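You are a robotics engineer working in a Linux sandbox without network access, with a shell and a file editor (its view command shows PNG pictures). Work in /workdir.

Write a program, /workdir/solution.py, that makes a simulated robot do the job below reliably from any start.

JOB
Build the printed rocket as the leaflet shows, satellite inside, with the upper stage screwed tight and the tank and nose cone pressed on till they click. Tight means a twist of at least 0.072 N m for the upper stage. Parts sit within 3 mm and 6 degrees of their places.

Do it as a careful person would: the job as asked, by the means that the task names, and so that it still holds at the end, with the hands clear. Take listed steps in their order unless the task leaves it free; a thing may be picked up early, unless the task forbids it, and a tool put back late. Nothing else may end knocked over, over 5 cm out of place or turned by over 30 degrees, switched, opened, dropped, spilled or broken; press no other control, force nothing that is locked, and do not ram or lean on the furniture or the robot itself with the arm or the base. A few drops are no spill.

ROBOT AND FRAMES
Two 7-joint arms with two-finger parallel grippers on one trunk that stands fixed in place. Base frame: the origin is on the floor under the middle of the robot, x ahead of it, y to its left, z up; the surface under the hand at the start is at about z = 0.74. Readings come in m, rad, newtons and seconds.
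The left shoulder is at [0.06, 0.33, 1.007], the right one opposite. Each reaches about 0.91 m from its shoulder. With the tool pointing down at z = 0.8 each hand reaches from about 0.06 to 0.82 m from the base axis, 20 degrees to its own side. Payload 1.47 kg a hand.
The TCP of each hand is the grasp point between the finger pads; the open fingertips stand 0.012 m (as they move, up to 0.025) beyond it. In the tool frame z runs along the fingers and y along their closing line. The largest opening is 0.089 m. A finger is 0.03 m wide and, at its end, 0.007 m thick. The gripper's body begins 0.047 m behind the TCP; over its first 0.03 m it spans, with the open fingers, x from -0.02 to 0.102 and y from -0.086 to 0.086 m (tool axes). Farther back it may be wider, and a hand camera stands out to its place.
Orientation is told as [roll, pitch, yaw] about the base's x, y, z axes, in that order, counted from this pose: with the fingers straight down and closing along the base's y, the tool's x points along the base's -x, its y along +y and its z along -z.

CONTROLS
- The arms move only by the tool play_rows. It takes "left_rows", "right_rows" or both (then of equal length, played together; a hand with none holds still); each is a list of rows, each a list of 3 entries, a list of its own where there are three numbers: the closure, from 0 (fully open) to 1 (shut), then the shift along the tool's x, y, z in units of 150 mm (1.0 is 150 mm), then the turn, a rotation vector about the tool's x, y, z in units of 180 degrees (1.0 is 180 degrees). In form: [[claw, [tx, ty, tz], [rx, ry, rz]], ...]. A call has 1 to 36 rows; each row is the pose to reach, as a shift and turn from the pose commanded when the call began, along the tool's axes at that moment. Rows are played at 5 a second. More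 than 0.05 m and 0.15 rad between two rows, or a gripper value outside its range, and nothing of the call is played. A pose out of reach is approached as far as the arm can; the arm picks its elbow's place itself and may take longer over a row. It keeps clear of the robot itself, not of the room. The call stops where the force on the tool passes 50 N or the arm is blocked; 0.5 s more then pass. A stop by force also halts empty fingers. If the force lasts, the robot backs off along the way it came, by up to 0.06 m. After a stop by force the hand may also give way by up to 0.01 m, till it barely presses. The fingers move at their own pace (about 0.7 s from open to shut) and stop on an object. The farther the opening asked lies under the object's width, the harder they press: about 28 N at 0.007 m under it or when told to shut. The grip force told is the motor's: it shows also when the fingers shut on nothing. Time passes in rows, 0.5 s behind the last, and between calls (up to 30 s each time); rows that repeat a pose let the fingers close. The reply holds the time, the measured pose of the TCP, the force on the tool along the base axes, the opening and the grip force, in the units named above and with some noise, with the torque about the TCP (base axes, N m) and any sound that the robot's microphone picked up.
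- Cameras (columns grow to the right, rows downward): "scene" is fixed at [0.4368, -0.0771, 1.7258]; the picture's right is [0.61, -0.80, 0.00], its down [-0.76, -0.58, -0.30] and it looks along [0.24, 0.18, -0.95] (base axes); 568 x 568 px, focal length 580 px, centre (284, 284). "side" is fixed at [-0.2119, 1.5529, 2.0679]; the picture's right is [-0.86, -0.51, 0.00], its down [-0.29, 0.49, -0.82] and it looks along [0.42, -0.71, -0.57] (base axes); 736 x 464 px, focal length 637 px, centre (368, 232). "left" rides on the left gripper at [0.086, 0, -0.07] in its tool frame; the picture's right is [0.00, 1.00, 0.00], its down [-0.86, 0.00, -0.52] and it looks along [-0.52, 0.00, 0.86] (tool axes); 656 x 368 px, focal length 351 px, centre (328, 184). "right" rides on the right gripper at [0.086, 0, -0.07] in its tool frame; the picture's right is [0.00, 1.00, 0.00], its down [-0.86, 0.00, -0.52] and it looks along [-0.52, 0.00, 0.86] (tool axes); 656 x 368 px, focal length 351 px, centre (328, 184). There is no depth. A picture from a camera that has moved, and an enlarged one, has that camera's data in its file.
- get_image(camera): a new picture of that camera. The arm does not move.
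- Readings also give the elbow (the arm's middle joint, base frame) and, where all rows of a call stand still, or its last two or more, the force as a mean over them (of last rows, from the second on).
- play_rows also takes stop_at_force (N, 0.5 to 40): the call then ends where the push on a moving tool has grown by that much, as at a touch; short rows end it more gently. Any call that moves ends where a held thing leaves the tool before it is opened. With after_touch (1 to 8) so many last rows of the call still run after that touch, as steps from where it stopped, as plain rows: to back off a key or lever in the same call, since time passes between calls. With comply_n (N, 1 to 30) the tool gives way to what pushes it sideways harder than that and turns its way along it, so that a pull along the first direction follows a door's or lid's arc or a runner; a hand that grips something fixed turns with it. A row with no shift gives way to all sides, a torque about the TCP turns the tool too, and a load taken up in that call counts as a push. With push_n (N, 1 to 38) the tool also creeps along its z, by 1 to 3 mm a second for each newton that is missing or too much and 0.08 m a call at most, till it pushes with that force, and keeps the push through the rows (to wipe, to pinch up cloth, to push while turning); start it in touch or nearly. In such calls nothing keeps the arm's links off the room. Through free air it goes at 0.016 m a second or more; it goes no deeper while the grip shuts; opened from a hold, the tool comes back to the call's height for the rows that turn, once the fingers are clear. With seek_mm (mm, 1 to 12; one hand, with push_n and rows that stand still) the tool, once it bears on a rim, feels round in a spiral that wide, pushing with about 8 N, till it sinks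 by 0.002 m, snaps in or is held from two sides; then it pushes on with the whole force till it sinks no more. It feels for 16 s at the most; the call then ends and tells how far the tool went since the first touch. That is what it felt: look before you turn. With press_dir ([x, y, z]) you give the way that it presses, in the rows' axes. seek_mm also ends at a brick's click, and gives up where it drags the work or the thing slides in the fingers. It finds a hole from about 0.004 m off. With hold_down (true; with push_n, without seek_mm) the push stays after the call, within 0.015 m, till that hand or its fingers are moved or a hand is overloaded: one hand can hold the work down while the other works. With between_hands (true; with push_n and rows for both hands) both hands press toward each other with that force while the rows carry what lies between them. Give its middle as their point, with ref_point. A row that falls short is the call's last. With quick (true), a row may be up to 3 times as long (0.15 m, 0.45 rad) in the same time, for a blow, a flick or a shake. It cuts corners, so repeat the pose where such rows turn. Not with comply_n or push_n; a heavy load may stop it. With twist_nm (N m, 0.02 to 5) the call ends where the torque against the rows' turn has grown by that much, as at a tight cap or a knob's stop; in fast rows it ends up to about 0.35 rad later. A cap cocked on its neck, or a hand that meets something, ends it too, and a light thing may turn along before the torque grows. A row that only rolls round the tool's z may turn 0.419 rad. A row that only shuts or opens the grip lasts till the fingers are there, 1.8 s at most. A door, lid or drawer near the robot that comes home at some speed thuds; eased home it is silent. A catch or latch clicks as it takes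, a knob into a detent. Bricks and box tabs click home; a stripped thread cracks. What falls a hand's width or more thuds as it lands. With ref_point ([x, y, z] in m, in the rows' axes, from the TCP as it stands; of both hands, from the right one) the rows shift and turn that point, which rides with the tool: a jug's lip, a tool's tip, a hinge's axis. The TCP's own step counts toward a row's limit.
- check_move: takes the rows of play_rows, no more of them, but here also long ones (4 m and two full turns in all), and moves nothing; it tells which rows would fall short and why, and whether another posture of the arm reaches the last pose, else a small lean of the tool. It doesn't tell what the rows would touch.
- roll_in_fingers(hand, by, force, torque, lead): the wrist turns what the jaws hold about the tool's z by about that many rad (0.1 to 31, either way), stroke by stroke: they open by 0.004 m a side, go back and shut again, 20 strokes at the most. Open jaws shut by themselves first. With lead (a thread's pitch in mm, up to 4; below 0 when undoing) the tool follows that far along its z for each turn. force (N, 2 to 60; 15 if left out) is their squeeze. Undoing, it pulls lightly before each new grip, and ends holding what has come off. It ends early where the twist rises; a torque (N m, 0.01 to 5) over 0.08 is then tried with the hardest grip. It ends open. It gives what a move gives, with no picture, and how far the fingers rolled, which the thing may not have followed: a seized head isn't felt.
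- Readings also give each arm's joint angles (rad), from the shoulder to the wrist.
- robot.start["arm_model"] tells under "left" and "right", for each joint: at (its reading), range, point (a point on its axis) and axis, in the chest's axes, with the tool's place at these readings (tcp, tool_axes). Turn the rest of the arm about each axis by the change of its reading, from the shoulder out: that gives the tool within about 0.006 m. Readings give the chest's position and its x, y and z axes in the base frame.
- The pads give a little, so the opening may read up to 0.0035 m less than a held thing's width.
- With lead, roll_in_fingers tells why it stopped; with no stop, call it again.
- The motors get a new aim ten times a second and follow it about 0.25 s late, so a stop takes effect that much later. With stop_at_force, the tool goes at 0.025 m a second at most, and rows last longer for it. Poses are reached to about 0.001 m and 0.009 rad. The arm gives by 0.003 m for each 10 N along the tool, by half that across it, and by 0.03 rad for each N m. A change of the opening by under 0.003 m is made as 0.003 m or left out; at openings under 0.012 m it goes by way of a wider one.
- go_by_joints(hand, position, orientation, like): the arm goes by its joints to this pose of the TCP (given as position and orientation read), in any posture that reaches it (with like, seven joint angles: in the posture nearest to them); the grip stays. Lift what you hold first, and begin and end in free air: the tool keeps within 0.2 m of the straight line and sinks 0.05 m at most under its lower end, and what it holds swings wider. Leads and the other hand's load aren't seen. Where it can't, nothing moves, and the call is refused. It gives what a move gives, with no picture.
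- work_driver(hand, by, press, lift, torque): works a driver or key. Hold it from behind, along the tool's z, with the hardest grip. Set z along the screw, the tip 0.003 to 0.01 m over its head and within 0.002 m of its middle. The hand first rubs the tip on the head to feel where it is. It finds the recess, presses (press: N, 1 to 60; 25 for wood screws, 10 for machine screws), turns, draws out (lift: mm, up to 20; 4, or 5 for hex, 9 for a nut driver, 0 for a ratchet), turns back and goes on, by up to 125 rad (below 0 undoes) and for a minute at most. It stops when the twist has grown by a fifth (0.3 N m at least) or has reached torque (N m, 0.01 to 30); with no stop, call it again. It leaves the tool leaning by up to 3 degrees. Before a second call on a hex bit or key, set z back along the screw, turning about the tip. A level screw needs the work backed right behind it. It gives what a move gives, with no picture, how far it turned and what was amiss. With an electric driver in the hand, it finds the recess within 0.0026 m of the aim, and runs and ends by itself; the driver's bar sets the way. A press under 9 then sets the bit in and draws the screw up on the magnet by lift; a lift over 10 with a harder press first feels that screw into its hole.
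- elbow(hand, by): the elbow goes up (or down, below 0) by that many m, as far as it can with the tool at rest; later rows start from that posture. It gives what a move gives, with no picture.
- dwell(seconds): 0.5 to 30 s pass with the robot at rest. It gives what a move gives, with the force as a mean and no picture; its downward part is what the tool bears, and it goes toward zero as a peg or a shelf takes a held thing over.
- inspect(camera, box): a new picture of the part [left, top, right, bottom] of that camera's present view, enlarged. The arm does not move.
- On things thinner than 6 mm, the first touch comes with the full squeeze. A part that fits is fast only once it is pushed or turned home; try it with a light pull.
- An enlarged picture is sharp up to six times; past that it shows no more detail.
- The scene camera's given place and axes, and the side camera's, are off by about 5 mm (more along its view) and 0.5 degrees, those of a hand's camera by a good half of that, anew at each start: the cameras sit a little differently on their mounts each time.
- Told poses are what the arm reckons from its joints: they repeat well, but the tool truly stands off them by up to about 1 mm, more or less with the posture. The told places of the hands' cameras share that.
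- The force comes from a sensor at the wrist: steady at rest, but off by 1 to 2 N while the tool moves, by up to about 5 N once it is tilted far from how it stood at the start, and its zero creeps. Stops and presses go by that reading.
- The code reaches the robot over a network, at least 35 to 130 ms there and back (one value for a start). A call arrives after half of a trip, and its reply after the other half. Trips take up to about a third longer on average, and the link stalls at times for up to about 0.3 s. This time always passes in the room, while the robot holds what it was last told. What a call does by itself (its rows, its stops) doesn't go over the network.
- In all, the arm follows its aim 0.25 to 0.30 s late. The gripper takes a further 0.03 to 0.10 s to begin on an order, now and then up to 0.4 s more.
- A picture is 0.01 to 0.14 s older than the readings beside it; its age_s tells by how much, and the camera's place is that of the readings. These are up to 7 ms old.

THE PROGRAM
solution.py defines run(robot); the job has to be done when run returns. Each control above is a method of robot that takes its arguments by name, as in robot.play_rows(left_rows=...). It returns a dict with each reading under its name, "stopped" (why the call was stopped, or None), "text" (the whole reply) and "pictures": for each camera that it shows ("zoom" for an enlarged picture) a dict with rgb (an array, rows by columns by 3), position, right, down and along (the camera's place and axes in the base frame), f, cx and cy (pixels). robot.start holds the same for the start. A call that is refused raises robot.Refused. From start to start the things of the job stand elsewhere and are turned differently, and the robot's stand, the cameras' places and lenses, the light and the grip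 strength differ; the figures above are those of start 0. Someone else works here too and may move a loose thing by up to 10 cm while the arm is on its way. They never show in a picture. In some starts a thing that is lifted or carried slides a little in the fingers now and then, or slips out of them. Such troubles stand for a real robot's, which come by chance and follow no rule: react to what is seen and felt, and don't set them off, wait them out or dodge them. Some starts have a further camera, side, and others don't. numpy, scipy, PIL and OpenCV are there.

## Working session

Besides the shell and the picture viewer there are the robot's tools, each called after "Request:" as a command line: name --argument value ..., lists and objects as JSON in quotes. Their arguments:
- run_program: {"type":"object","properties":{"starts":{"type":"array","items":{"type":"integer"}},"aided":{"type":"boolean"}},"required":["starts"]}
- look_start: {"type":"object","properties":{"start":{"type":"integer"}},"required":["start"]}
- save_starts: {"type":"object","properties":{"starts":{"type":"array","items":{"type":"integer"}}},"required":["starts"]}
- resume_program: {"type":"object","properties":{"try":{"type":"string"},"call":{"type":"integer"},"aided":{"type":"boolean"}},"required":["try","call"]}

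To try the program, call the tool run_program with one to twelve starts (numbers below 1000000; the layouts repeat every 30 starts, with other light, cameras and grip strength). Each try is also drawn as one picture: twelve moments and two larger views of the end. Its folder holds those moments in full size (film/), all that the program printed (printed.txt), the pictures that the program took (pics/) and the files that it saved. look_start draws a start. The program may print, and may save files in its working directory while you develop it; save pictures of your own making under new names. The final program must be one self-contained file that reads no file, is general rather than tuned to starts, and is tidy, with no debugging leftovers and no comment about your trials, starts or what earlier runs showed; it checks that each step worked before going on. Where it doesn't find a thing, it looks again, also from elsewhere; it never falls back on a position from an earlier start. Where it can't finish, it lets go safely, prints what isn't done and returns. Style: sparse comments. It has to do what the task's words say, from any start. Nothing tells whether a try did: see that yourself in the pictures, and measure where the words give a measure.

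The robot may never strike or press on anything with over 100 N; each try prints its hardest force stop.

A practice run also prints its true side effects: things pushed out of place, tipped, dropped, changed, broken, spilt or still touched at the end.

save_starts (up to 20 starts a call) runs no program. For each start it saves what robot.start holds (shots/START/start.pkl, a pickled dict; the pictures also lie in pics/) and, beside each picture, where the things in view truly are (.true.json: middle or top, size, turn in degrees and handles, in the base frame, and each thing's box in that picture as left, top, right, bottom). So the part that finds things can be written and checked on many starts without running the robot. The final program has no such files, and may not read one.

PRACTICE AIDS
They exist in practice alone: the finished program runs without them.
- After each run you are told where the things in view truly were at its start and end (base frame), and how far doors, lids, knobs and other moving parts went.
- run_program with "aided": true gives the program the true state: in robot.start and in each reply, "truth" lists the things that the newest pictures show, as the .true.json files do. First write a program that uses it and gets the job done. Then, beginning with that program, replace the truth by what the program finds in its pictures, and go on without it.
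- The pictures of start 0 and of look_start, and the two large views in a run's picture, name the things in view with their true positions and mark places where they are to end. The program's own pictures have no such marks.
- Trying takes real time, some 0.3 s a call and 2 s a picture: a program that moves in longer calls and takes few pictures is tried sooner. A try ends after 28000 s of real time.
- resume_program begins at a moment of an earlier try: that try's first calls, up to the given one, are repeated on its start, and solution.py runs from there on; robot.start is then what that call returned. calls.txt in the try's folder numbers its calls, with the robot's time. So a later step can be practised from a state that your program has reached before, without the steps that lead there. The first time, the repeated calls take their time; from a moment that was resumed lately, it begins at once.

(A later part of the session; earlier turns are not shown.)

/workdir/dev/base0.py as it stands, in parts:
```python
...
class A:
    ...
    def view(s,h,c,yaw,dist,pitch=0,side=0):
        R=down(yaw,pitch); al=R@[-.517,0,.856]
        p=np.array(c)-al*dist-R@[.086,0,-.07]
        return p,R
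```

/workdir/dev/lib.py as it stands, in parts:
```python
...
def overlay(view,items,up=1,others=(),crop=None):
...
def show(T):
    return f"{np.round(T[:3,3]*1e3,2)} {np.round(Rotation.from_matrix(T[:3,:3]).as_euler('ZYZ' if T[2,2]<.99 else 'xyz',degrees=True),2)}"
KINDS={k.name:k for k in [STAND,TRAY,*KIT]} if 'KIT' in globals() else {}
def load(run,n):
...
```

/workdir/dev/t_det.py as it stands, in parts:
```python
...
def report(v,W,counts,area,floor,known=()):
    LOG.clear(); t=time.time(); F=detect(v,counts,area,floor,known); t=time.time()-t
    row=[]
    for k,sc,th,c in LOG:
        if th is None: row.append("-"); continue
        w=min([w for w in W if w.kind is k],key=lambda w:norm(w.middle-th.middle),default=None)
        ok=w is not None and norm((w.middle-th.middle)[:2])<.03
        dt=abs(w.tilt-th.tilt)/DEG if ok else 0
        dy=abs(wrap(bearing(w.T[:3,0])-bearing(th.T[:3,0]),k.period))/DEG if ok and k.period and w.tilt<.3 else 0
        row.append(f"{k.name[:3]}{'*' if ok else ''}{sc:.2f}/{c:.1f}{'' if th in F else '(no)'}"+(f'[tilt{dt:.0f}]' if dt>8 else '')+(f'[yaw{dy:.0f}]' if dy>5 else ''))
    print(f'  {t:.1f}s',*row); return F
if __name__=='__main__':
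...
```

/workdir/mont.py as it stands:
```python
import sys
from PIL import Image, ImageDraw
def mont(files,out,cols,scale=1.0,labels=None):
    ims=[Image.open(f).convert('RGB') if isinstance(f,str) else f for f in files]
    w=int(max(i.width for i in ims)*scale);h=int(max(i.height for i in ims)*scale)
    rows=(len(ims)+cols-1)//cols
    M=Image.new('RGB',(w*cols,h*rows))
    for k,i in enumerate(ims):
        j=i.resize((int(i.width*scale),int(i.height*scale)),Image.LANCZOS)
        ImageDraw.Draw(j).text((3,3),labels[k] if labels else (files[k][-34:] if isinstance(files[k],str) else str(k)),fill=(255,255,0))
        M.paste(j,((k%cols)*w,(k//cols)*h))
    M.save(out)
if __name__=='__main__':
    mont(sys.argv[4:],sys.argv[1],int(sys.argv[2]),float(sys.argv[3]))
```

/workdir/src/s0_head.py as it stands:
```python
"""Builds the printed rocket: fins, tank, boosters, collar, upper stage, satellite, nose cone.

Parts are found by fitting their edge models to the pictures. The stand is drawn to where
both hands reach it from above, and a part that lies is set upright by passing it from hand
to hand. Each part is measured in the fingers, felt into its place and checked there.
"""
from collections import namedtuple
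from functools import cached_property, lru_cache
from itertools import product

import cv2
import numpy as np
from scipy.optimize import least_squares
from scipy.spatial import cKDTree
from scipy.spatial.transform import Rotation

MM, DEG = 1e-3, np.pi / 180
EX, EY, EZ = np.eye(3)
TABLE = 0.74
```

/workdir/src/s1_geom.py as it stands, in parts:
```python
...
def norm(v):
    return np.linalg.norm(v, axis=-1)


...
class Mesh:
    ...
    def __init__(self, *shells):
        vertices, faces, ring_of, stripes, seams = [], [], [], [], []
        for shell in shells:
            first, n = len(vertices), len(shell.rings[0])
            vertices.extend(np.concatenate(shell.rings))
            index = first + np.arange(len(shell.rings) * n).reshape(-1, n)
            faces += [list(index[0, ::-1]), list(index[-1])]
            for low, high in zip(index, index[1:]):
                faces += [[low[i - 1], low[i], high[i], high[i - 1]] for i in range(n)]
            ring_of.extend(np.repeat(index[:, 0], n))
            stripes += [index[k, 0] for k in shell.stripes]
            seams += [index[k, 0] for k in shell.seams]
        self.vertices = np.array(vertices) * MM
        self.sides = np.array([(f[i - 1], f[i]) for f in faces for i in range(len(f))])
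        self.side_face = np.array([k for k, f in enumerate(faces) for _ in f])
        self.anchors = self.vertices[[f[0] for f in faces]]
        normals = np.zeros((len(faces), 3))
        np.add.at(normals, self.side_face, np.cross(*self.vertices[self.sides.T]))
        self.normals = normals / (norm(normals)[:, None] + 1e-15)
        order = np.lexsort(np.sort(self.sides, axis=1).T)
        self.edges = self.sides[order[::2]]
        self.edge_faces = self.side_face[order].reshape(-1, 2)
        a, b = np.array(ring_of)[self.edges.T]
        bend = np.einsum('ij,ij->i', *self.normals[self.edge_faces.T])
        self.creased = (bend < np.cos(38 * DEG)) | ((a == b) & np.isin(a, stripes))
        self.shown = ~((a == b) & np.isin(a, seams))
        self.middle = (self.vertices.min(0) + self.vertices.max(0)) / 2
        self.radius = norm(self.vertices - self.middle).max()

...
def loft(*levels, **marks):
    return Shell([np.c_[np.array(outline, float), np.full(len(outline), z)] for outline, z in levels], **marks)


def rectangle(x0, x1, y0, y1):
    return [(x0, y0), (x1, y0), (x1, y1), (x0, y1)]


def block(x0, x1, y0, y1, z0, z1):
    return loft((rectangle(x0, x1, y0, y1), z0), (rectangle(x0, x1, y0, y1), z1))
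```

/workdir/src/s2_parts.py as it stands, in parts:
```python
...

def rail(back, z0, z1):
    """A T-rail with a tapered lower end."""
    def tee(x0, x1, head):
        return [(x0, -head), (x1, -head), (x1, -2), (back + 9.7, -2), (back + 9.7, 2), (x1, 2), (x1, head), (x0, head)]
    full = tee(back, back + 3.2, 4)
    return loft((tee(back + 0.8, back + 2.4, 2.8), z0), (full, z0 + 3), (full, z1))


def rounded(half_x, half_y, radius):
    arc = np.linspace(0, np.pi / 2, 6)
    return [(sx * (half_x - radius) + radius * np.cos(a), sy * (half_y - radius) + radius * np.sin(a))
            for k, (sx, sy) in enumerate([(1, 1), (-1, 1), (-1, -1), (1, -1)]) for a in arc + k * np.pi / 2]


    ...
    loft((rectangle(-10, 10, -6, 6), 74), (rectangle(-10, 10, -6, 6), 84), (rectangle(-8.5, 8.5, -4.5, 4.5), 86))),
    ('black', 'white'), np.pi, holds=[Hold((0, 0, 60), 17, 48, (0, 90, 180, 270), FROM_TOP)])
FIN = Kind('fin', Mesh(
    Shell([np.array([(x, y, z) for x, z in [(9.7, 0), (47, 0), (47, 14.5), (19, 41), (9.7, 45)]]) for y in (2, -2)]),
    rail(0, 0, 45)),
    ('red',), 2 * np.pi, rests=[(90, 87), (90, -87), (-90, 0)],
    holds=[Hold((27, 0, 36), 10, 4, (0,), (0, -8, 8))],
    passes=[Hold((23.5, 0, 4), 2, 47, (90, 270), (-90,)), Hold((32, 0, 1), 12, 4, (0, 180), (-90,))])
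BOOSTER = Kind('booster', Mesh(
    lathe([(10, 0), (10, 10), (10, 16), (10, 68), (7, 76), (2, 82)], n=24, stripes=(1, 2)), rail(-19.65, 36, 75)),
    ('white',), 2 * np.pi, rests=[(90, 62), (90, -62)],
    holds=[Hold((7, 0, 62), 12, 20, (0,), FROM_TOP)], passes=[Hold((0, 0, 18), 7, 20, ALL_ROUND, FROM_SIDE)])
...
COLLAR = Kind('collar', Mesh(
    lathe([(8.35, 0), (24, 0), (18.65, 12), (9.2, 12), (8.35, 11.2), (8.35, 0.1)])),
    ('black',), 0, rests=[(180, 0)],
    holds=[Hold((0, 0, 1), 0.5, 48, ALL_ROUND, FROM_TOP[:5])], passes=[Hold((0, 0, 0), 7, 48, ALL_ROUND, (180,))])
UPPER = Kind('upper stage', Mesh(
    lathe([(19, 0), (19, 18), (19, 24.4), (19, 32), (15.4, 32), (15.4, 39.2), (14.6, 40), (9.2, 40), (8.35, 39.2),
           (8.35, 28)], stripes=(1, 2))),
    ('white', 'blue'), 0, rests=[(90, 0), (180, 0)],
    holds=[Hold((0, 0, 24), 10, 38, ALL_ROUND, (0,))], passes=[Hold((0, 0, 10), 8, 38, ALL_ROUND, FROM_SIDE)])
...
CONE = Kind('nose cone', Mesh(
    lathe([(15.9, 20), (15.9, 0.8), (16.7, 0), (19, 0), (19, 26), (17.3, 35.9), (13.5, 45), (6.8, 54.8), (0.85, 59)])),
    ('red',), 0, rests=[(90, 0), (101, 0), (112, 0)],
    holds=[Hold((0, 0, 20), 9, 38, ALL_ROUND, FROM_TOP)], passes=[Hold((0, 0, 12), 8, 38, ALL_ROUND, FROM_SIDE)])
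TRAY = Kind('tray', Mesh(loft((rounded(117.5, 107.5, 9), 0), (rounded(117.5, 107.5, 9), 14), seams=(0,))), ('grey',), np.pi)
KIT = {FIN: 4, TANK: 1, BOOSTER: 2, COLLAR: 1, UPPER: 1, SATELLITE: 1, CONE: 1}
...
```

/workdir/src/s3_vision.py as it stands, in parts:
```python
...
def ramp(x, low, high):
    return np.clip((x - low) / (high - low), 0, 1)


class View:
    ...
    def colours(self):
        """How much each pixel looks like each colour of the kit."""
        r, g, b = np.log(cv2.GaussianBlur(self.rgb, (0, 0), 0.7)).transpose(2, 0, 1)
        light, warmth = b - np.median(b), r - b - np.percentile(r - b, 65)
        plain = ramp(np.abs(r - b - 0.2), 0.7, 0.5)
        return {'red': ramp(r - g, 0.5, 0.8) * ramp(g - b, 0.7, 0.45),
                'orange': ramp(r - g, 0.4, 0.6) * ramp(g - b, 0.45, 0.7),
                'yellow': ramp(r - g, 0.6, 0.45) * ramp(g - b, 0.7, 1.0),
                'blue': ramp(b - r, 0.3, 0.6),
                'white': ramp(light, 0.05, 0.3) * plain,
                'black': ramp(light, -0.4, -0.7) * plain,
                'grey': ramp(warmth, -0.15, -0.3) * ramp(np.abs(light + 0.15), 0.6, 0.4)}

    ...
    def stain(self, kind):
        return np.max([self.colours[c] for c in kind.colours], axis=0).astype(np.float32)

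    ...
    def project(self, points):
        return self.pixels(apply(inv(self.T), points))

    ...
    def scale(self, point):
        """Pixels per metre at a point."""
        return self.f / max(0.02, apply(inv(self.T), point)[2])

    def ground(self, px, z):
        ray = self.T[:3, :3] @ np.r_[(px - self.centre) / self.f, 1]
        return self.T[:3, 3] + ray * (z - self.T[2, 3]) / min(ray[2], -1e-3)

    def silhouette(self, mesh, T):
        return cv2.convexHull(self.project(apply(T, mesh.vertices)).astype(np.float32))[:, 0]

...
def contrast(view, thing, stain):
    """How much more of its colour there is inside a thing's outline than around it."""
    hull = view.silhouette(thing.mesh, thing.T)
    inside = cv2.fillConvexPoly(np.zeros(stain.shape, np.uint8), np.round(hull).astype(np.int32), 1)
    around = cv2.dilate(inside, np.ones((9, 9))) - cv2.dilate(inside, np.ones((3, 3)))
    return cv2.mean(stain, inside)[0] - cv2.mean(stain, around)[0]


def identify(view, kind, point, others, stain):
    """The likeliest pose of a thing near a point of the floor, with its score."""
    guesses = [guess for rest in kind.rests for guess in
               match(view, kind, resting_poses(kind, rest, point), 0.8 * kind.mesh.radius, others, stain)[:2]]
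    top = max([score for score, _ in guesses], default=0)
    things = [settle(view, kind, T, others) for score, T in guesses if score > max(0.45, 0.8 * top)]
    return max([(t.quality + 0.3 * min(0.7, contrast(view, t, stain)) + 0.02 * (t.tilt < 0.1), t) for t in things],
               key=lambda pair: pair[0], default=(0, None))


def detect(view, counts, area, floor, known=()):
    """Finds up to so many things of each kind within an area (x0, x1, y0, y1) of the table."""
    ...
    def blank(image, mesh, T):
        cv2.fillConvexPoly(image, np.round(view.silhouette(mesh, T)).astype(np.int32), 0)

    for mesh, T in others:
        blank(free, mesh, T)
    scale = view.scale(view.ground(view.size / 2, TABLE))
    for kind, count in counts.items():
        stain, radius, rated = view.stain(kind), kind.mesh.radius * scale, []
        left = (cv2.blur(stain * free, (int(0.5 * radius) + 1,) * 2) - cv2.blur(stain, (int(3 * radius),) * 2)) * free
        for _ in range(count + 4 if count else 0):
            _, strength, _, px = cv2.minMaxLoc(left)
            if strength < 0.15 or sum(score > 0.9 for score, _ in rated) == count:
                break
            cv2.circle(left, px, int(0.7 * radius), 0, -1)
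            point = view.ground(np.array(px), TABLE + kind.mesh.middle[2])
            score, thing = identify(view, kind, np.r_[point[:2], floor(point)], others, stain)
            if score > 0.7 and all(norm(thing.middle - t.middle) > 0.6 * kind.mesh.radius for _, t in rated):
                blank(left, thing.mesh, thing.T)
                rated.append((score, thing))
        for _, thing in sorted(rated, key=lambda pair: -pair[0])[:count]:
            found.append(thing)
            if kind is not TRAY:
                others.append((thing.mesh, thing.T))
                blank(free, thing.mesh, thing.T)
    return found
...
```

```bash
cd /workdir && python3 - <<'E'
p='src/s3_vision.py'; s=open(p).read()
s=s.replace("""                'white': ramp(light, 0.05, 0.3) * plain,
                'black': ramp(light, -0.4, -0.7) * plain,
                'grey': ramp(warmth, -0.15, -0.3) * ramp(np.abs(light + 0.15), 0.6, 0.4)}""",
"""                'white': ramp(light, 0.08, 0.25) * ramp(warmth, -0.04, -0.12) * plain,
                'black': ramp(light, -0.4, -0.7) * plain,
                'grey': ramp(warmth, -0.1, -0.2) * ramp(np.abs(light + 0.15), 0.6, 0.4) * plain}""")
s=s.replace("np.percentile(r - b, 65)","np.percentile(r - b, 70)")
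s=s.replace("""    return cv2.mean(stain, inside)[0] - cv2.mean(stain, around)[0]""","""    return (stain * inside).sum() / max(inside.sum(), cv2.contourArea(hull), 1) - cv2.mean(stain, around)[0]""")
s=s.replace("""    return max([(t.quality + 0.3 * min(0.7, contrast(view, t, stain)) + 0.02 * (t.tilt < 0.1), t) for t in things],
               key=lambda pair: pair[0], default=(0, None))""","""    rated = [(t.quality + min(0.5, contrast(view, t, stain)) - 0.5 + 0.12 * (t.tilt < 0.1), t) for t in things]
    return max(rated, key=lambda pair: pair[0], default=(0, None))""")
s=s.replace("""        cv2.fillConvexPoly(image, np.round(view.silhouette(mesh, T)).astype(np.int32), 0)
""","""        cv2.fillConvexPoly(image, np.round(view.silhouette(mesh, T)).astype(np.int32), 0)
""")
s=s.replace("""        left = (cv2.blur(stain * free, (int(0.5 * radius) + 1,) * 2) - cv2.blur(stain, (int(3 * radius),) * 2)) * free
        for _ in range(count + 4 if count else 0):
            _, strength, _, px = cv2.minMaxLoc(left)
            if strength < 0.15 or sum(score > 0.9 for score, _ in rated) == count:
                break
            cv2.circle(left, px, int(0.7 * radius), 0, -1)
""","""        left, surround = stain * free, cv2.blur(stain, (int(3 * radius),) * 2)
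        for _ in range(count + 4 if count else 0):
            _, strength, _, px = cv2.minMaxLoc(cv2.blur(left, (int(0.5 * radius) + 1,) * 2) - surround)
            if strength < (0.15 if kind is FIN else 0.3) or sum(score > 0.75 for score, _ in rated) == count:
                break
            cv2.circle(left, px, int(0.7 * radius), 0, -1)
""")
s=s.replace("if score > 0.7 and all(","if score > 0.55 and all(")
open(p,'w').write(s)
p='src/s2_parts.py'; s=open(p).read()
s=s.replace("('black', 'white'), np.pi","('black',), np.pi")
open(p,'w').write(s)
E
cd dev;  python3 t_det.py zoom 0 1 3 12 17 21 23 > /tmp/z.txt & python3 t_det.py scene 1 5 10 11 13 15 17 21 22 24 26 27| paste - - ; python3 t_det.py hand 0 1 12 21; wait; cat /tmp/z.txt
```

```text
start 1	  1.9s tra*0.89/0.6 tra*0.61/0.6 tra-0.02/0.2(no) tra-0.32/-0.2(no) - - - sta*0.94/0.5
start 5	  1.3s tra1.00/0.6 tra*1.04/0.8 - - sta*0.94/0.6
start 10	  1.1s tra*0.85/0.7 tra*1.05/0.9 - - - - sta*0.93/0.6
start 11	  0.6s tra*0.94/0.5 tra*0.80/0.6 - - - - -
start 13	  1.1s tra*0.81/0.6 tra*0.95/0.8 - - sta*0.92/0.6
start 15	  0.8s tra*0.66/0.4 tra*0.79/0.6 - - - - -
start 17	  1.4s tra*0.90/0.7 tra*0.83/0.6 - - - - sta*0.83/0.7
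start 21	  1.1s tra0.95/0.7 tra*0.96/0.8 - - sta*0.83/0.5
start 22	  1.3s tra*0.97/0.7 tra*0.67/0.3 - - - sta*0.88/0.5
start 24	  1.1s tra0.85/0.8 tra*0.80/0.7 - - - sta*0.86/0.6
start 26	  0.8s tra*0.82/0.7 tra*0.92/0.7 - - sta*0.92/0.7
start 27	  1.0s tra*0.95/0.8 - tra*0.83/0.6 - - - sta*0.90/0.5
start 0
  9.8s nos0.19/0.4(no) nos0.22/0.4(no) nos0.19/0.2(no) nos0.12/0.1(no) fin*0.67/0.8 fin*0.82/0.9 fin*0.76/0.8 fin*0.84/0.8 - upp0.35/0.4(no) upp0.32/0.4(no) - boo*0.92/0.6 boo*1.08/0.5 - - - - -
  5.4s tan*0.98/0.8 nos*0.80/0.9 sat*0.92/0.5 upp*0.68/0.4 - - - - - - - - - - - - - col*0.97/0.8[tilt180]
start 1
  6.7s tan*0.86/0.7 nos*0.93/0.9 sat*0.87/0.5 upp*0.64/0.4 - - - - boo0.01/0.2(no) boo-0.16/0.1(no) - boo-0.44/-0.1(no) - - - - -
  10.4s nos0.30/0.4(no) nos0.40/0.4(no) nos0.24/0.2(no) nos0.12/0.1(no) fin*0.56/0.8 fin*0.58/0.8 fin*0.81/0.7 fin*0.74/0.8 upp0.39/0.5(no) upp0.03/0.2(no) - - - boo*0.88/0.7 boo*0.88/0.4 - - col0.01/0.3(no) - -
start 12
  11.9s nos0.40/0.4(no) nos0.21/0.4(no) nos0.26/0.2(no) nos0.22/0.2(no) fin*0.54/0.8(no) fin*0.54/0.8(no) fin*0.69/0.8 fin*0.69/0.8 fin*0.57/0.8 fin*0.54/0.8(no) upp0.18/0.4(no) upp0.06/0.0(no) - upp-0.02/-0.1(no) upp0.06/-0.1(no) boo*0.87/0.7 boo-0.09/-0.1(no) - - - boo0.09/0.2(no) col-0.01/0.3(no) - - - -
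  4.9s tan*0.82/0.7 nos*0.91/0.9[tilt10] sat*0.92/0.6 upp*0.63/0.4 - - - - - - - - - - - -
start 21
  9.0s nos0.18/0.4(no) nos0.34/0.4(no) nos0.20/0.2(no) nos0.03/0.1(no) fin*0.57/0.9 fin*0.63/0.8 fin*0.76/0.8 fin*0.77/0.8 - upp0.32/0.4(no) boo*0.95/0.6 boo*1.02/0.5 - - - - -
  7.7s tan*0.74/0.8 nos*0.53/1.0(no) nos*0.52/1.0(no) fin0.38/0.6(no) fin0.38/0.6(no) fin0.38/0.6(no) sat*0.89/0.5 upp*0.56/0.4 - - - - - - - - - - - - col0.20/0.3(no)
start 0
  12.9s nos-0.01/0.2(no) nos-0.01/0.2(no) nos-0.06/0.1(no) nos-0.04/0.1(no) nos-0.06/0.1(no) fin*0.78/0.8 fin*0.71/0.8 fin*0.74/0.8 fin*0.75/0.8 upp0.04/0.2(no) - - - - boo*0.60/0.2 boo*0.66/0.3 - boo*0.44/0.3(no)[yaw23] - - - - - -
  3.6s tan*0.94/0.8 nos*0.66/1.0 sat*0.93/0.6 upp*0.74/0.7 - - - - - - col*0.83/0.7
start 1
  4.1s tan*0.91/0.8 nos*0.76/0.9[tilt17] sat*0.91/0.7 upp*0.82/0.7 - - - - col*0.81/0.4
  12.4s nos0.04/0.2(no) nos0.04/0.2(no) nos-0.01/0.2(no) nos0.16/0.1(no) - fin*0.82/0.8 fin*0.84/0.8 fin*0.82/0.8 fin*0.85/0.8 upp0.12/0.3(no) - - - - boo*0.66/0.3 boo*0.87/0.5 boo*0.66/0.3(no) - - - - - - - -
start 3
  9.9s nos0.08/0.2(no) nos0.13/0.2(no) nos0.06/0.2(no) nos0.01/0.2(no) fin*0.90/0.8 fin*0.81/0.8 fin*0.84/0.7 fin*0.94/0.8 upp0.18/0.4(no) upp0.21/0.4(no) upp-0.19/0.1(no) upp0.18/0.4(no) upp0.17/0.4(no) boo*0.86/0.7 boo*0.85/0.8 - - - - -
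  3.6s tan*0.92/0.9 nos*0.92/1.0 sat*0.86/0.6 upp*0.84/0.7 - - col*0.94/0.9
start 12
  10.8s nos0.16/0.2(no) nos0.15/0.2(no) nos-0.08/0.1(no) nos-0.07/0.1(no) nos-0.15/-0.0(no) fin*0.79/0.8 fin*0.85/0.8 fin*0.78/0.8 fin*0.80/0.8 - - - - - boo*0.40/0.0(no) boo*0.71/0.4 - - - - - - - - -
  3.4s tan*0.86/0.8 nos*0.68/0.9 sat*0.93/0.8 upp*0.76/0.7 - - boo-0.21/0.1(no) - - col*0.86/0.7
start 17
  8.8s nos0.10/0.2(no) nos0.10/0.2(no) nos0.05/0.2(no) nos0.01/0.2(no) fin*0.88/0.8 fin*0.83/0.8 fin*0.89/0.8 fin*0.87/0.8 upp0.19/0.3(no) upp0.16/0.4(no) - upp-0.11/0.1(no) - boo*0.87/0.8 - boo*0.84/0.7 - - - - -
  4.4s tan*0.75/0.8 nos*1.04/1.0 sat*0.90/0.7 upp*0.83/0.7 boo-0.16/-0.0(no) - boo0.19/0.4(no) - - col*0.92/0.7
start 21
  9.7s nos0.15/0.2(no) nos0.17/0.2(no) nos0.16/0.2(no) nos0.21/0.2(no) nos0.17/0.1(no) fin*0.75/0.8 fin*0.74/0.8 fin*0.77/0.8 fin*0.76/0.8 - - - - - boo*0.51/0.2(no) boo*0.44/0.3(no)[yaw24] - - - - - - - - -
  5.9s tan*0.90/0.9 nos*0.90/1.0 sat*0.90/0.6 upp*0.79/0.7 boo0.35/0.4(no) - - boo0.48/0.5(no) boo-0.05/0.0(no) - - col*0.84/0.7
start 23
  3.5s tan*0.89/0.9 nos*0.60/1.0 sat*0.92/0.6 upp*0.81/0.7 boo-0.20/0.0(no) boo-0.09/0.1(no) - col*0.90/0.9
  9.1s nos0.16/0.2(no) nos0.17/0.2(no) nos0.00/0.2(no) nos-0.00/0.2(no) nos-0.05/0.1(no) fin*0.84/0.8 fin*0.83/0.8 fin*0.80/0.8 fin*0.78/0.8 upp0.03/0.2(no) upp0.04/0.2(no) - - - boo*0.66/0.3 boo*0.72/0.4 - - - - - - -
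```

```bash
cd /workdir/dev && cat > t1.py <<'E'
from lib import *
ims=[]
def crop(v,th,im,k=1.15,S=390):
    p=v.project(th.middle); h=th.mesh.radius*v.scale(th.middle)*k
    return im(S/(2*h)).crop(tuple(int(x*S/(2*h)) for x in (*(p-h),*(p+h))))
for s,n,K,c in [(12,4,BOOSTER,2),(21,4,BOOSTER,1),(12,7,FIN,2),(23,4,CONE,1),(12,5,CONE,1),(21,10,CONE,1),(21,10,UPPER,1),(0,10,COLLAR,1)]:
    v=load(f'011_start{s}',n); cc=v.ground(v.size/2,TABLE)
    import lib; L=[]; 
    def ident(*a,_i=identify):
        r=_i(*a); L.append(r); return r
    lib.identify=ident
    detect(v,{K:KIT[K]},(cc[0]-.14,cc[0]+.14,cc[1]-.13,cc[1]+.13),lambda p:TABLE+.004); lib.identify=ident.__kwdefaults__['_i']
    L=[r for r in L if r[1] and r[1].quality>.4]
    for sc,th in (L[:c] if K is BOOSTER else sorted(L,key=lambda r:r[0])[:c]):
        ims.append(crop(v,th,lambda up:overlay(v,[(th.mesh,th.T)],up=up))); print(s,n,K.name,sc,show(th.T))
        if K is BOOSTER and len(ims)<3: ims.append(crop(v,th,lambda up:Image.fromarray((v.stain(K)*255).astype('uint8')).resize(tuple((v.size*up).astype(int)))))
mont(ims[:12],'/workdir/v/a.png',4)
E
python3 t1.py
```

```text
12 4 booster 0.40109796860786673 [719.79 223.46 745.26] [-0.2  -0.24 -1.1 ]
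12 4 booster 0.712830048235971 [718.3  133.51 744.71] [-0.16 -0.26 -1.06]
21 4 booster 0.5136964926697204 [755.45 224.72 745.38] [0.02 0.33 0.14]
12 7 fin 0.5380740125949103 [570.35 246.62 748.18] [ -0.11  -0.21 -92.25]
12 7 fin 0.539518010362556 [566.23 154.66 741.73] [ -0.24  -0.31 -94.53]
23 4 nose cone 0.6032655581274984 [ 674.14 -186.77  765.31] [-74.51 110.96   2.47]
12 5 nose cone 0.6810739731802307 [ 624.61 -338.42  769.16] [-33.   110.94  -1.01]
21 10 nose cone 0.5237325391314378 [ 663.6  -328.3   766.88] [-156.83  111.22    1.09]
21 10 upper stage 0.5603356605513663 [ 647.6  -241.87  743.01] [-0.41  0.11 -1.55]Traceback (most recent call last):
  File "/workdir/dev/t1.py", line 17, in <module>
    mont(ims[:12],'/workdir/v/a.png',4)
    ~~~~^^^^^^^^^^^^^^^^^^^^^^^^^^^^^^^
  File "/workdir/mont.py", line 10, in mont
    ImageDraw.Draw(j).text((3,3),labels[k] if labels else (files[k][-34:] if isinstance(files[k],str) else str(k)),fill=(255,255,0))
    ~~~~~~~~~~~~~~~~~~~~~~^^^^^^^^^^^^^^^^^^^^^^^^^^^^^^^^^^^^^^^^^^^^^^^^^^^^^^^^^^^^^^^^^^^^^^^^^^^^^^^^^^^^^^^^^^^^^^^^^^^^^^^^^^
    ink = getink(fill)
    ink, fill_ink = self._getink(fill)
                    ~~~~~~~~~~~~^^^^^^
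    result_ink = self.draw.draw_ink(ink)
TypeError: color must be int or single-element tuple
```

View /workdir/v/a.png

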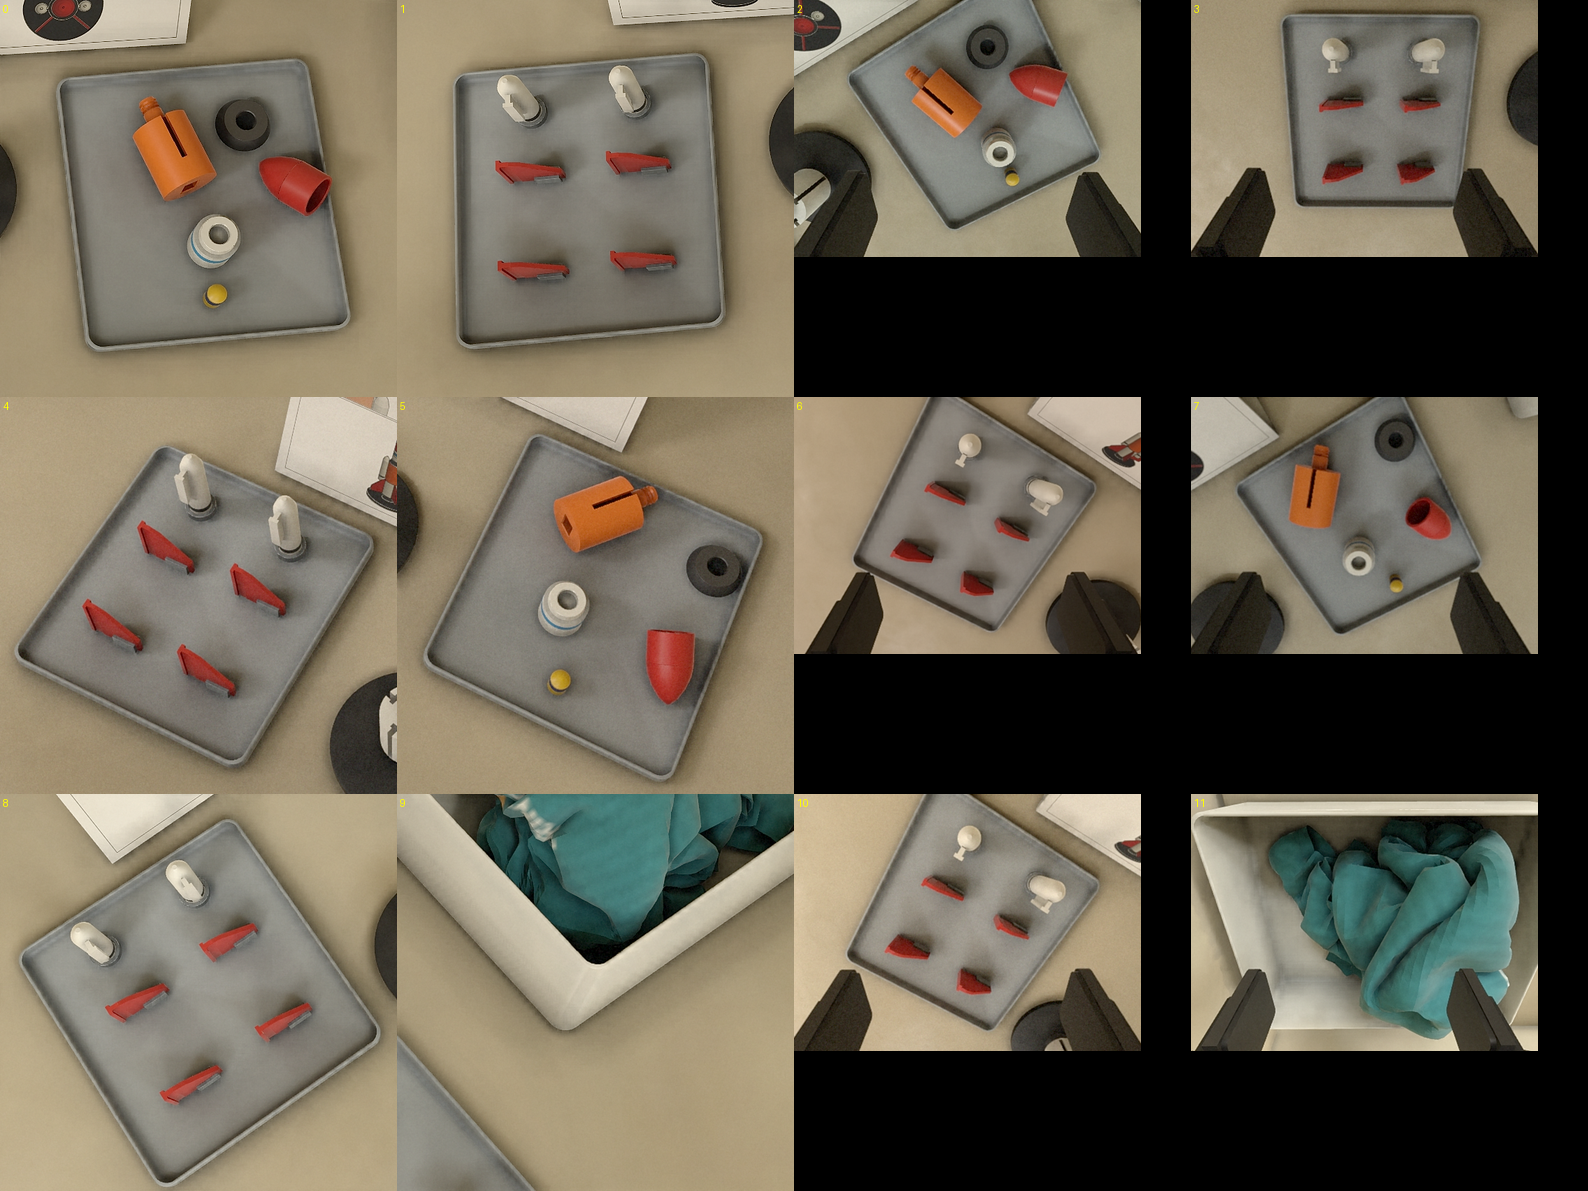

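```bash
cd /workdir && sed -i "s/if isinstance(f,str) else f for f in files/if isinstance(f,str) else f.convert('RGB') for f in files/" mont.py && rm v/a.png && cd dev && python3 t1.py >/dev/null && ls ../v/a.png
```

```text
../v/a.png
```

View /workdir/v/a.png

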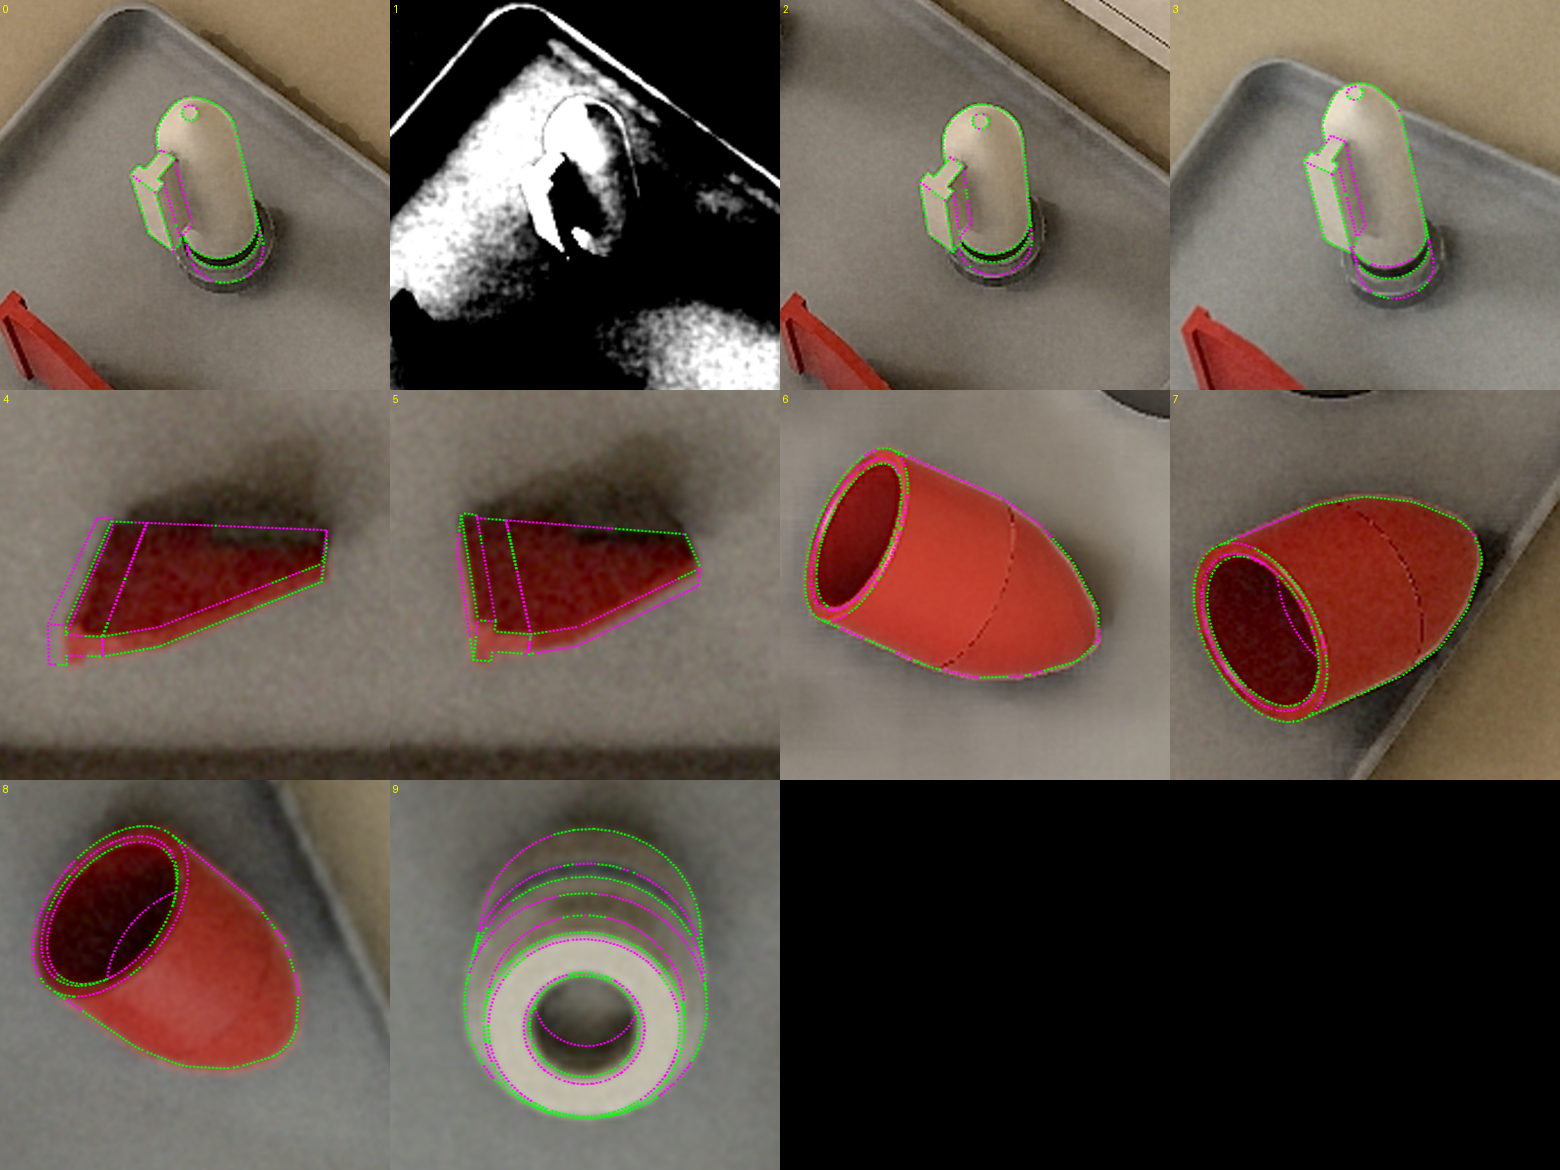

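```bash
cd /workdir && python3 - <<'E'
p='src/s3_vision.py'; s=open(p).read()
s=s.replace("""        light, warmth = b - np.median(b), r - b - np.percentile(r - b, 70)
""","""        light, warmth = b - np.median(b), r - b - np.percentile(r - b, 70)
        coarse = max(1, int(0.01 * self.scale(self.ground(self.size / 2, TABLE))))
        lighter = b - cv2.resize(median_filter(b[::coarse, ::coarse], 9), b.shape[::-1])
""")
s=s.replace("'white': ramp(light, 0.08, 0.25) * ramp(warmth, -0.04, -0.12) * plain,","'white': ramp(lighter, 0.06, 0.2) * plain,")
s=s.replace("if score > 0.55 and all(","if score > 0.52 and all(")
open(p,'w').write(s)
p='src/s0_head.py'; s=open(p).read()
s=s.replace("from scipy.optimize","from scipy.ndimage import median_filter\nfrom scipy.optimize")
open(p,'w').write(s)
p='src/s1_geom.py'; s=open(p).read()
s=s.replace("""        self.creased = (bend < np.cos(38 * DEG)) | ((a == b) & np.isin(a, stripes))
""","""        along = np.diff(self.vertices[self.edges], axis=1)[:, 0]
        convex = np.einsum('ij,ij->i', np.cross(*self.normals[self.edge_faces.T]), along) > 0
        self.creased = (convex & (bend < np.cos(38 * DEG))) | ((a == b) & np.isin(a, stripes))
""")
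open(p,'w').write(s)
p='src/s2_parts.py'; s=open(p).read()
a=s.index('def rail'); b=s.index('def rounded')
s=s[:a]+'''def rail(back, z0, z1):
    """The head of a T-rail, tapered at its lower end."""
    head = rectangle(back, back + 3.2, -4, 4)
    return loft((rectangle(back + 0.8, back + 2.4, -2.8, 2.8), z0), (head, z0 + 3), (head, z1))


'''+s[b:]
s=s.replace("[(9.7, 0), (47, 0), (47, 14.5), (19, 41), (9.7, 45)]","[(1.6, 0), (47, 0), (47, 14.5), (19, 41), (9.7, 45), (1.6, 45)]")
s=s.replace("n=24, stripes=(1, 2)), rail(-19.65, 36, 75)),","n=24, stripes=(1, 2)),\n    rail(-19.65, 36, 75), block(-18, -7, -2, 2, 36, 75)),")
open(p,'w').write(s)
E
cd dev; python3 -c "
from lib import *
for k in KINDS.values():
    m=k.mesh; vol=np.einsum('ij,ij->i',m.anchors[m.side_face],np.cross(*m.vertices[m.sides.T])).sum()/6
    print(k.name,m.creased.sum(),len(m.edges),round(vol*1e6,1))
"; python3 t_det.py zoom 0 1 12 21 23 | sed 's/ -\b//g;s/ - / /g' > /tmp/z.txt & python3 t_det.py hand 0 1 12 21| sed 's/ - / /g'; wait; cat /tmp/z.txt
```

```text
stand 304 428 222.1
tray 48 72 706.3
fin 32 38 7.3
tank 232 384 108.1
booster 124 296 26.0
collar 144 396 14.5
upper stage 288 684 39.4
satellite 96 264 4.3
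nose cone 108 612 34.0
start 0
  9.2s nos0.19/0.4(no) nos0.25/0.4(no) nos0.19/0.2(no) nos0.14/0.1(no) fin*0.74/0.8 fin*0.89/0.9 fin*0.81/0.8 fin*0.87/0.8 - upp0.40/0.5(no) boo*0.88/0.7 boo0.22/0.3(no) boo*1.02/0.7 - - -
  5.8s tan*0.98/0.8 nos*0.80/0.9 sat*0.92/0.5 - - boo-0.01/0.2(no) boo0.27/0.4(no) boo0.13/0.4(no) boo0.11/0.3(no) boo-0.30/-0.1(no) - - col0.13/0.0(no)
start 1
  6.9s tan*0.86/0.7 nos*0.93/0.9 sat*0.87/0.5 upp0.01/0.3(no) upp0.19/0.5(no) upp*0.68/0.4 boo0.09/0.1(no) boo0.28/0.4(no) boo-0.05/0.2(no) boo0.26/0.5(no) - - -
  10.6s nos0.30/0.4(no) nos0.40/0.4(no) nos0.24/0.2(no) nos0.12/0.1(no) fin*0.60/0.8 fin*0.66/0.8 fin*0.83/0.7 fin*0.75/0.8 - upp0.01/0.2(no) upp0.38/0.5(no) boo0.22/0.3(no) boo*0.85/0.7 - boo*0.42/0.2(no)[yaw145] boo*0.85/0.7(no) - col0.02/0.3(no) -
start 12
  9.1s nos0.40/0.4(no) nos0.18/0.4(no) nos0.26/0.2(no) nos0.24/0.1(no) fin*0.63/0.8 fin*0.56/0.8 fin*0.73/0.8 fin*0.73/0.8 - - - boo*0.85/0.7 - boo0.19/0.3(no) col0.01/0.3(no) - -
  7.0s tan*0.82/0.7 nos*0.91/0.9[tilt10] sat*0.92/0.6 upp0.29/0.4(no) - boo0.26/0.6(no) boo0.26/0.3(no) boo0.26/0.4(no) boo0.18/0.3(no) - col0.07/0.0(no) - col0.06/0.0(no)
start 21
  9.0s nos0.18/0.4(no) nos0.34/0.4(no) nos0.20/0.2(no) nos0.03/0.1(no) fin*0.62/0.9 fin*0.69/0.8 fin*0.79/0.8 fin*0.80/0.8 - - boo*0.92/0.7 boo-0.05/0.0(no) boo*0.96/0.7 - - -
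  7.5s tan*0.74/0.8 nos*0.56/1.0 sat*0.89/0.5 - - boo0.12/0.2(no) boo-0.01/0.2(no) - boo0.09/0.3(no) - - col0.19/0.0(no) -
start 0
  10.4s nos-0.02/0.2(no) nos-0.01/0.2(no) nos-0.07/0.1(no) nos-0.04/0.1(no) nos-0.06/0.1(no) fin*0.83/0.8 fin*0.76/0.8 fin*0.78/0.8 fin*0.76/0.8 upp-0.12/0.1(no) upp0.19/0.5(no) upp0.14/0.4(no) boo0.05/0.3(no) boo*0.81/0.5 boo0.19/0.4(no) boo*0.63/0.3 boo*0.45/0.3(no)[yaw22] boo-0.27/0.0(no) - - -
  7.2s tan*0.95/0.8 nos*0.66/1.0 sat*0.93/0.6 upp-0.01/0.3(no) upp*0.72/0.7 upp-0.02/0.2(no) upp-0.08/0.2(no) boo-0.14/0.1(no) boo0.01/0.2(no) boo-0.02/0.2(no) boo-0.07/0.1(no) - col*0.85/0.7
start 1
  6.0s tan*0.92/0.8 nos*0.76/0.9[tilt17] sat*0.91/0.7 upp*0.82/0.8 boo-0.07/0.2(no) boo0.07/0.2(no) boo0.08/0.4(no) boo-0.05/0.2(no) boo0.14/0.3(no) col*0.84/0.4
  10.8s nos0.04/0.2(no) nos0.05/0.2(no) nos0.00/0.2(no) nos0.15/0.2(no) fin*0.85/0.8 fin*0.89/0.8 fin*0.86/0.8 fin*0.90/0.8 upp-0.13/0.1(no) upp0.20/0.5(no) upp0.13/0.4(no) upp0.22/0.4(no) - boo*0.85/0.6 boo*0.72/0.3 - - - -
start 12
  10.6s nos0.16/0.2(no) nos0.15/0.2(no) nos-0.08/0.1(no) nos-0.07/0.1(no) nos0.12/0.1(no) fin*0.83/0.8 fin*0.88/0.8 fin*0.82/0.8 fin*0.85/0.8 upp0.23/0.6(no) upp0.12/0.3(no) - boo-0.02/0.3(no) boo0.02/0.2(no) boo*0.49/0.1(no) boo*0.84/0.5 - - - -
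  6.8s tan*0.78/0.8 nos*0.72/0.9 sat*0.93/0.8 upp-0.08/0.2(no) upp*0.75/0.7 boo-0.07/0.1(no) boo0.25/0.4(no) boo0.01/0.3(no) boo-0.16/0.1(no) boo0.14/0.3(no) - col*0.89/0.7
start 21
  12.2s nos0.15/0.2(no) nos0.16/0.2(no) nos0.16/0.2(no) nos0.21/0.2(no) nos0.18/0.1(no) fin*0.81/0.8 fin*0.78/0.8 fin*0.83/0.8 fin*0.80/0.8 - upp0.19/0.5(no) - boo*0.40/0.3(no) boo*0.73/0.4 boo0.11/0.3(no) boo*0.60/0.3 boo0.33/0.4(no) - - -
  5.1s tan*0.90/0.9 nos*0.90/1.0 sat*0.90/0.6 upp*0.80/0.7 boo0.06/0.2(no) boo0.23/0.4(no) boo-0.00/0.1(no) boo0.46/0.7(no) boo-0.01/0.2(no) col*0.87/0.7
start 23
  6.0s tan*0.89/0.9 nos*0.60/1.0 sat*0.92/0.6 upp*0.81/0.7 boo0.16/0.5(no) boo-0.17/0.0(no) boo-0.17/0.1(no) boo0.15/0.2(no) boo0.07/0.4(no) col*0.91/0.9
  10.3s nos0.16/0.2(no) nos0.17/0.2(no) nos0.01/0.2(no) nos-0.00/0.2(no) nos-0.05/0.1(no) fin*0.90/0.8 fin*0.89/0.8 fin*0.84/0.8 fin*0.81/0.8 upp0.18/0.5(no) upp0.09/0.3(no) upp0.10/0.3(no) upp-0.18/0.1(no) boo*0.27/0.3(no) boo0.06/0.3(no) boo*0.76/0.4 boo*0.88/0.5 - - -
```

```bash
cd /workdir && python3 - <<'E'
p='src/s3_vision.py'; s=open(p).read()
s=s.replace("""        coarse = max(1, int(0.01 * self.scale(self.ground(self.size / 2, TABLE))))
        lighter = b - cv2.resize(median_filter(b[::coarse, ::coarse], 9), b.shape[::-1])
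""","")
s=s.replace("'white': ramp(lighter, 0.06, 0.2) * plain,","'white': ramp(light, 0.1, 0.35) * plain,")
s=s.replace("t.quality + min(0.5, contrast(view, t, stain)) - 0.5 + 0.12 * (t.tilt < 0.1)","t.quality + 0.4 * min(0.6, contrast(view, t, stain)) + 0.1 * (t.tilt < 0.1)")
s=s.replace("if score > 0.52 and all(","if score > 0.75 and all(").replace("sum(score > 0.75 for score, _ in rated)","sum(score > 0.9 for score, _ in rated)")
s=s.replace("strength < (0.15 if kind is FIN else 0.3)","strength < (0.15 if kind in (FIN, BOOSTER, UPPER) else 0.3)")
s=s.replace("""        left, surround = stain * free, cv2.blur(stain, (int(3 * radius),) * 2)
""","""        left, surround = stain * free, cv2.blur(stain, (int(3 * radius),) * 2)
        edged = ramp(cv2.blur(norm(view.ridges) * free, (int(radius) + 1,) * 2) * radius, 0, 3) if kind is not TRAY else 1
""")
s=s.replace("cv2.minMaxLoc(cv2.blur(left, (int(0.5 * radius) + 1,) * 2) - surround)","cv2.minMaxLoc((cv2.blur(left, (int(0.5 * radius) + 1,) * 2) - surround) * edged)")
open(p,'w').write(s)
p='src/s0_head.py'; s=open(p).read()
s=s.replace("from scipy.ndimage import median_filter\n","")
open(p,'w').write(s)
E
cd dev; cat >> t_det.py <<'E'
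E
python3 - <<'E'
p='/workdir/dev/t_det.py'; s=open(p).read()
s=s.replace("""    print(f'  {t:.1f}s',*row); return F""","""    bad=[r for r in row if r!='-' and (('*' not in r and float(r[3:].split('/')[0])>.62) or ('*' in r and (float(r[4:].split('/')[0])<.88 or '[' in r)))]
    print(f'  {t:.1f}s',len(F),*bad); return F""")
open(p,'w').write(s)
E
(python3 t_det.py zoom 0 1 3 12 17 21 23 | paste - - - ; python3 t_det.py scene 1 5 10 11 13 15 17 21 22 24 26 27| paste - - ) > /tmp/z.txt & python3 t_det.py hand 0 1 3 12 17 21 23| paste - - -; wait; echo; cat /tmp/z.txt
```

```text
start 0	  10.4s 6	  3.6s 5 col*1.21/0.8[tilt180]
start 1	  4.8s 4	  8.5s 6 nos0.65/0.4(no) nos0.64/0.2(no) fin*0.82/0.8
start 3	  9.6s 6 nos0.64/0.4(no) fin*0.79/0.8	  5.1s 5 col*1.22/0.9[tilt180]
start 12	  8.5s 6 nos0.64/0.4(no) nos0.63/0.2(no) nos0.66/0.1(no) fin*0.85/0.8 fin*0.78/0.8	  3.1s 5 nos*1.15/0.9[tilt10] col*1.21/0.8[tilt180]
start 17	  10.1s 6	  4.8s 5 col*1.22/0.8[tilt180]
start 21	  9.4s 6 fin*0.84/0.9	  3.8s 4 nos*0.80/1.0 upp*0.87/0.4
start 23	  3.1s 5 nos*0.93/0.9[tilt14] upp*0.83/0.3 col*1.20/0.9[tilt180]	  7.9s 6 nos0.65/0.2(no)

start 0	  9.4s 6	  2.6s 5
start 1	  3.5s 5 nos*1.00/0.9[tilt17]	  8.7s 6
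start 3	  9.0s 6	  3.9s 5
start 12	  9.9s 6	  3.3s 5
start 17	  8.9s 6	  4.0s 5
start 21	  9.4s 6 boo*0.73/0.3(no)[yaw24]	  4.9s 5 boo0.67/0.5(no)
start 23	  3.6s 5 nos*0.84/1.0	  8.3s 6
start 1	  1.4s 3 tra*0.81/0.6
start 5	  1.3s 3 tra1.22/0.6
start 10	  1.2s 3
start 11	  0.8s 2
start 13	  1.1s 3
start 15	  0.8s 2
start 17	  1.2s 3
start 21	  0.9s 3 tra1.17/0.7
start 22	  1.2s 3
start 24	  1.2s 3 tra1.07/0.8
start 26	  1.0s 3
start 27	  1.3s 3
```

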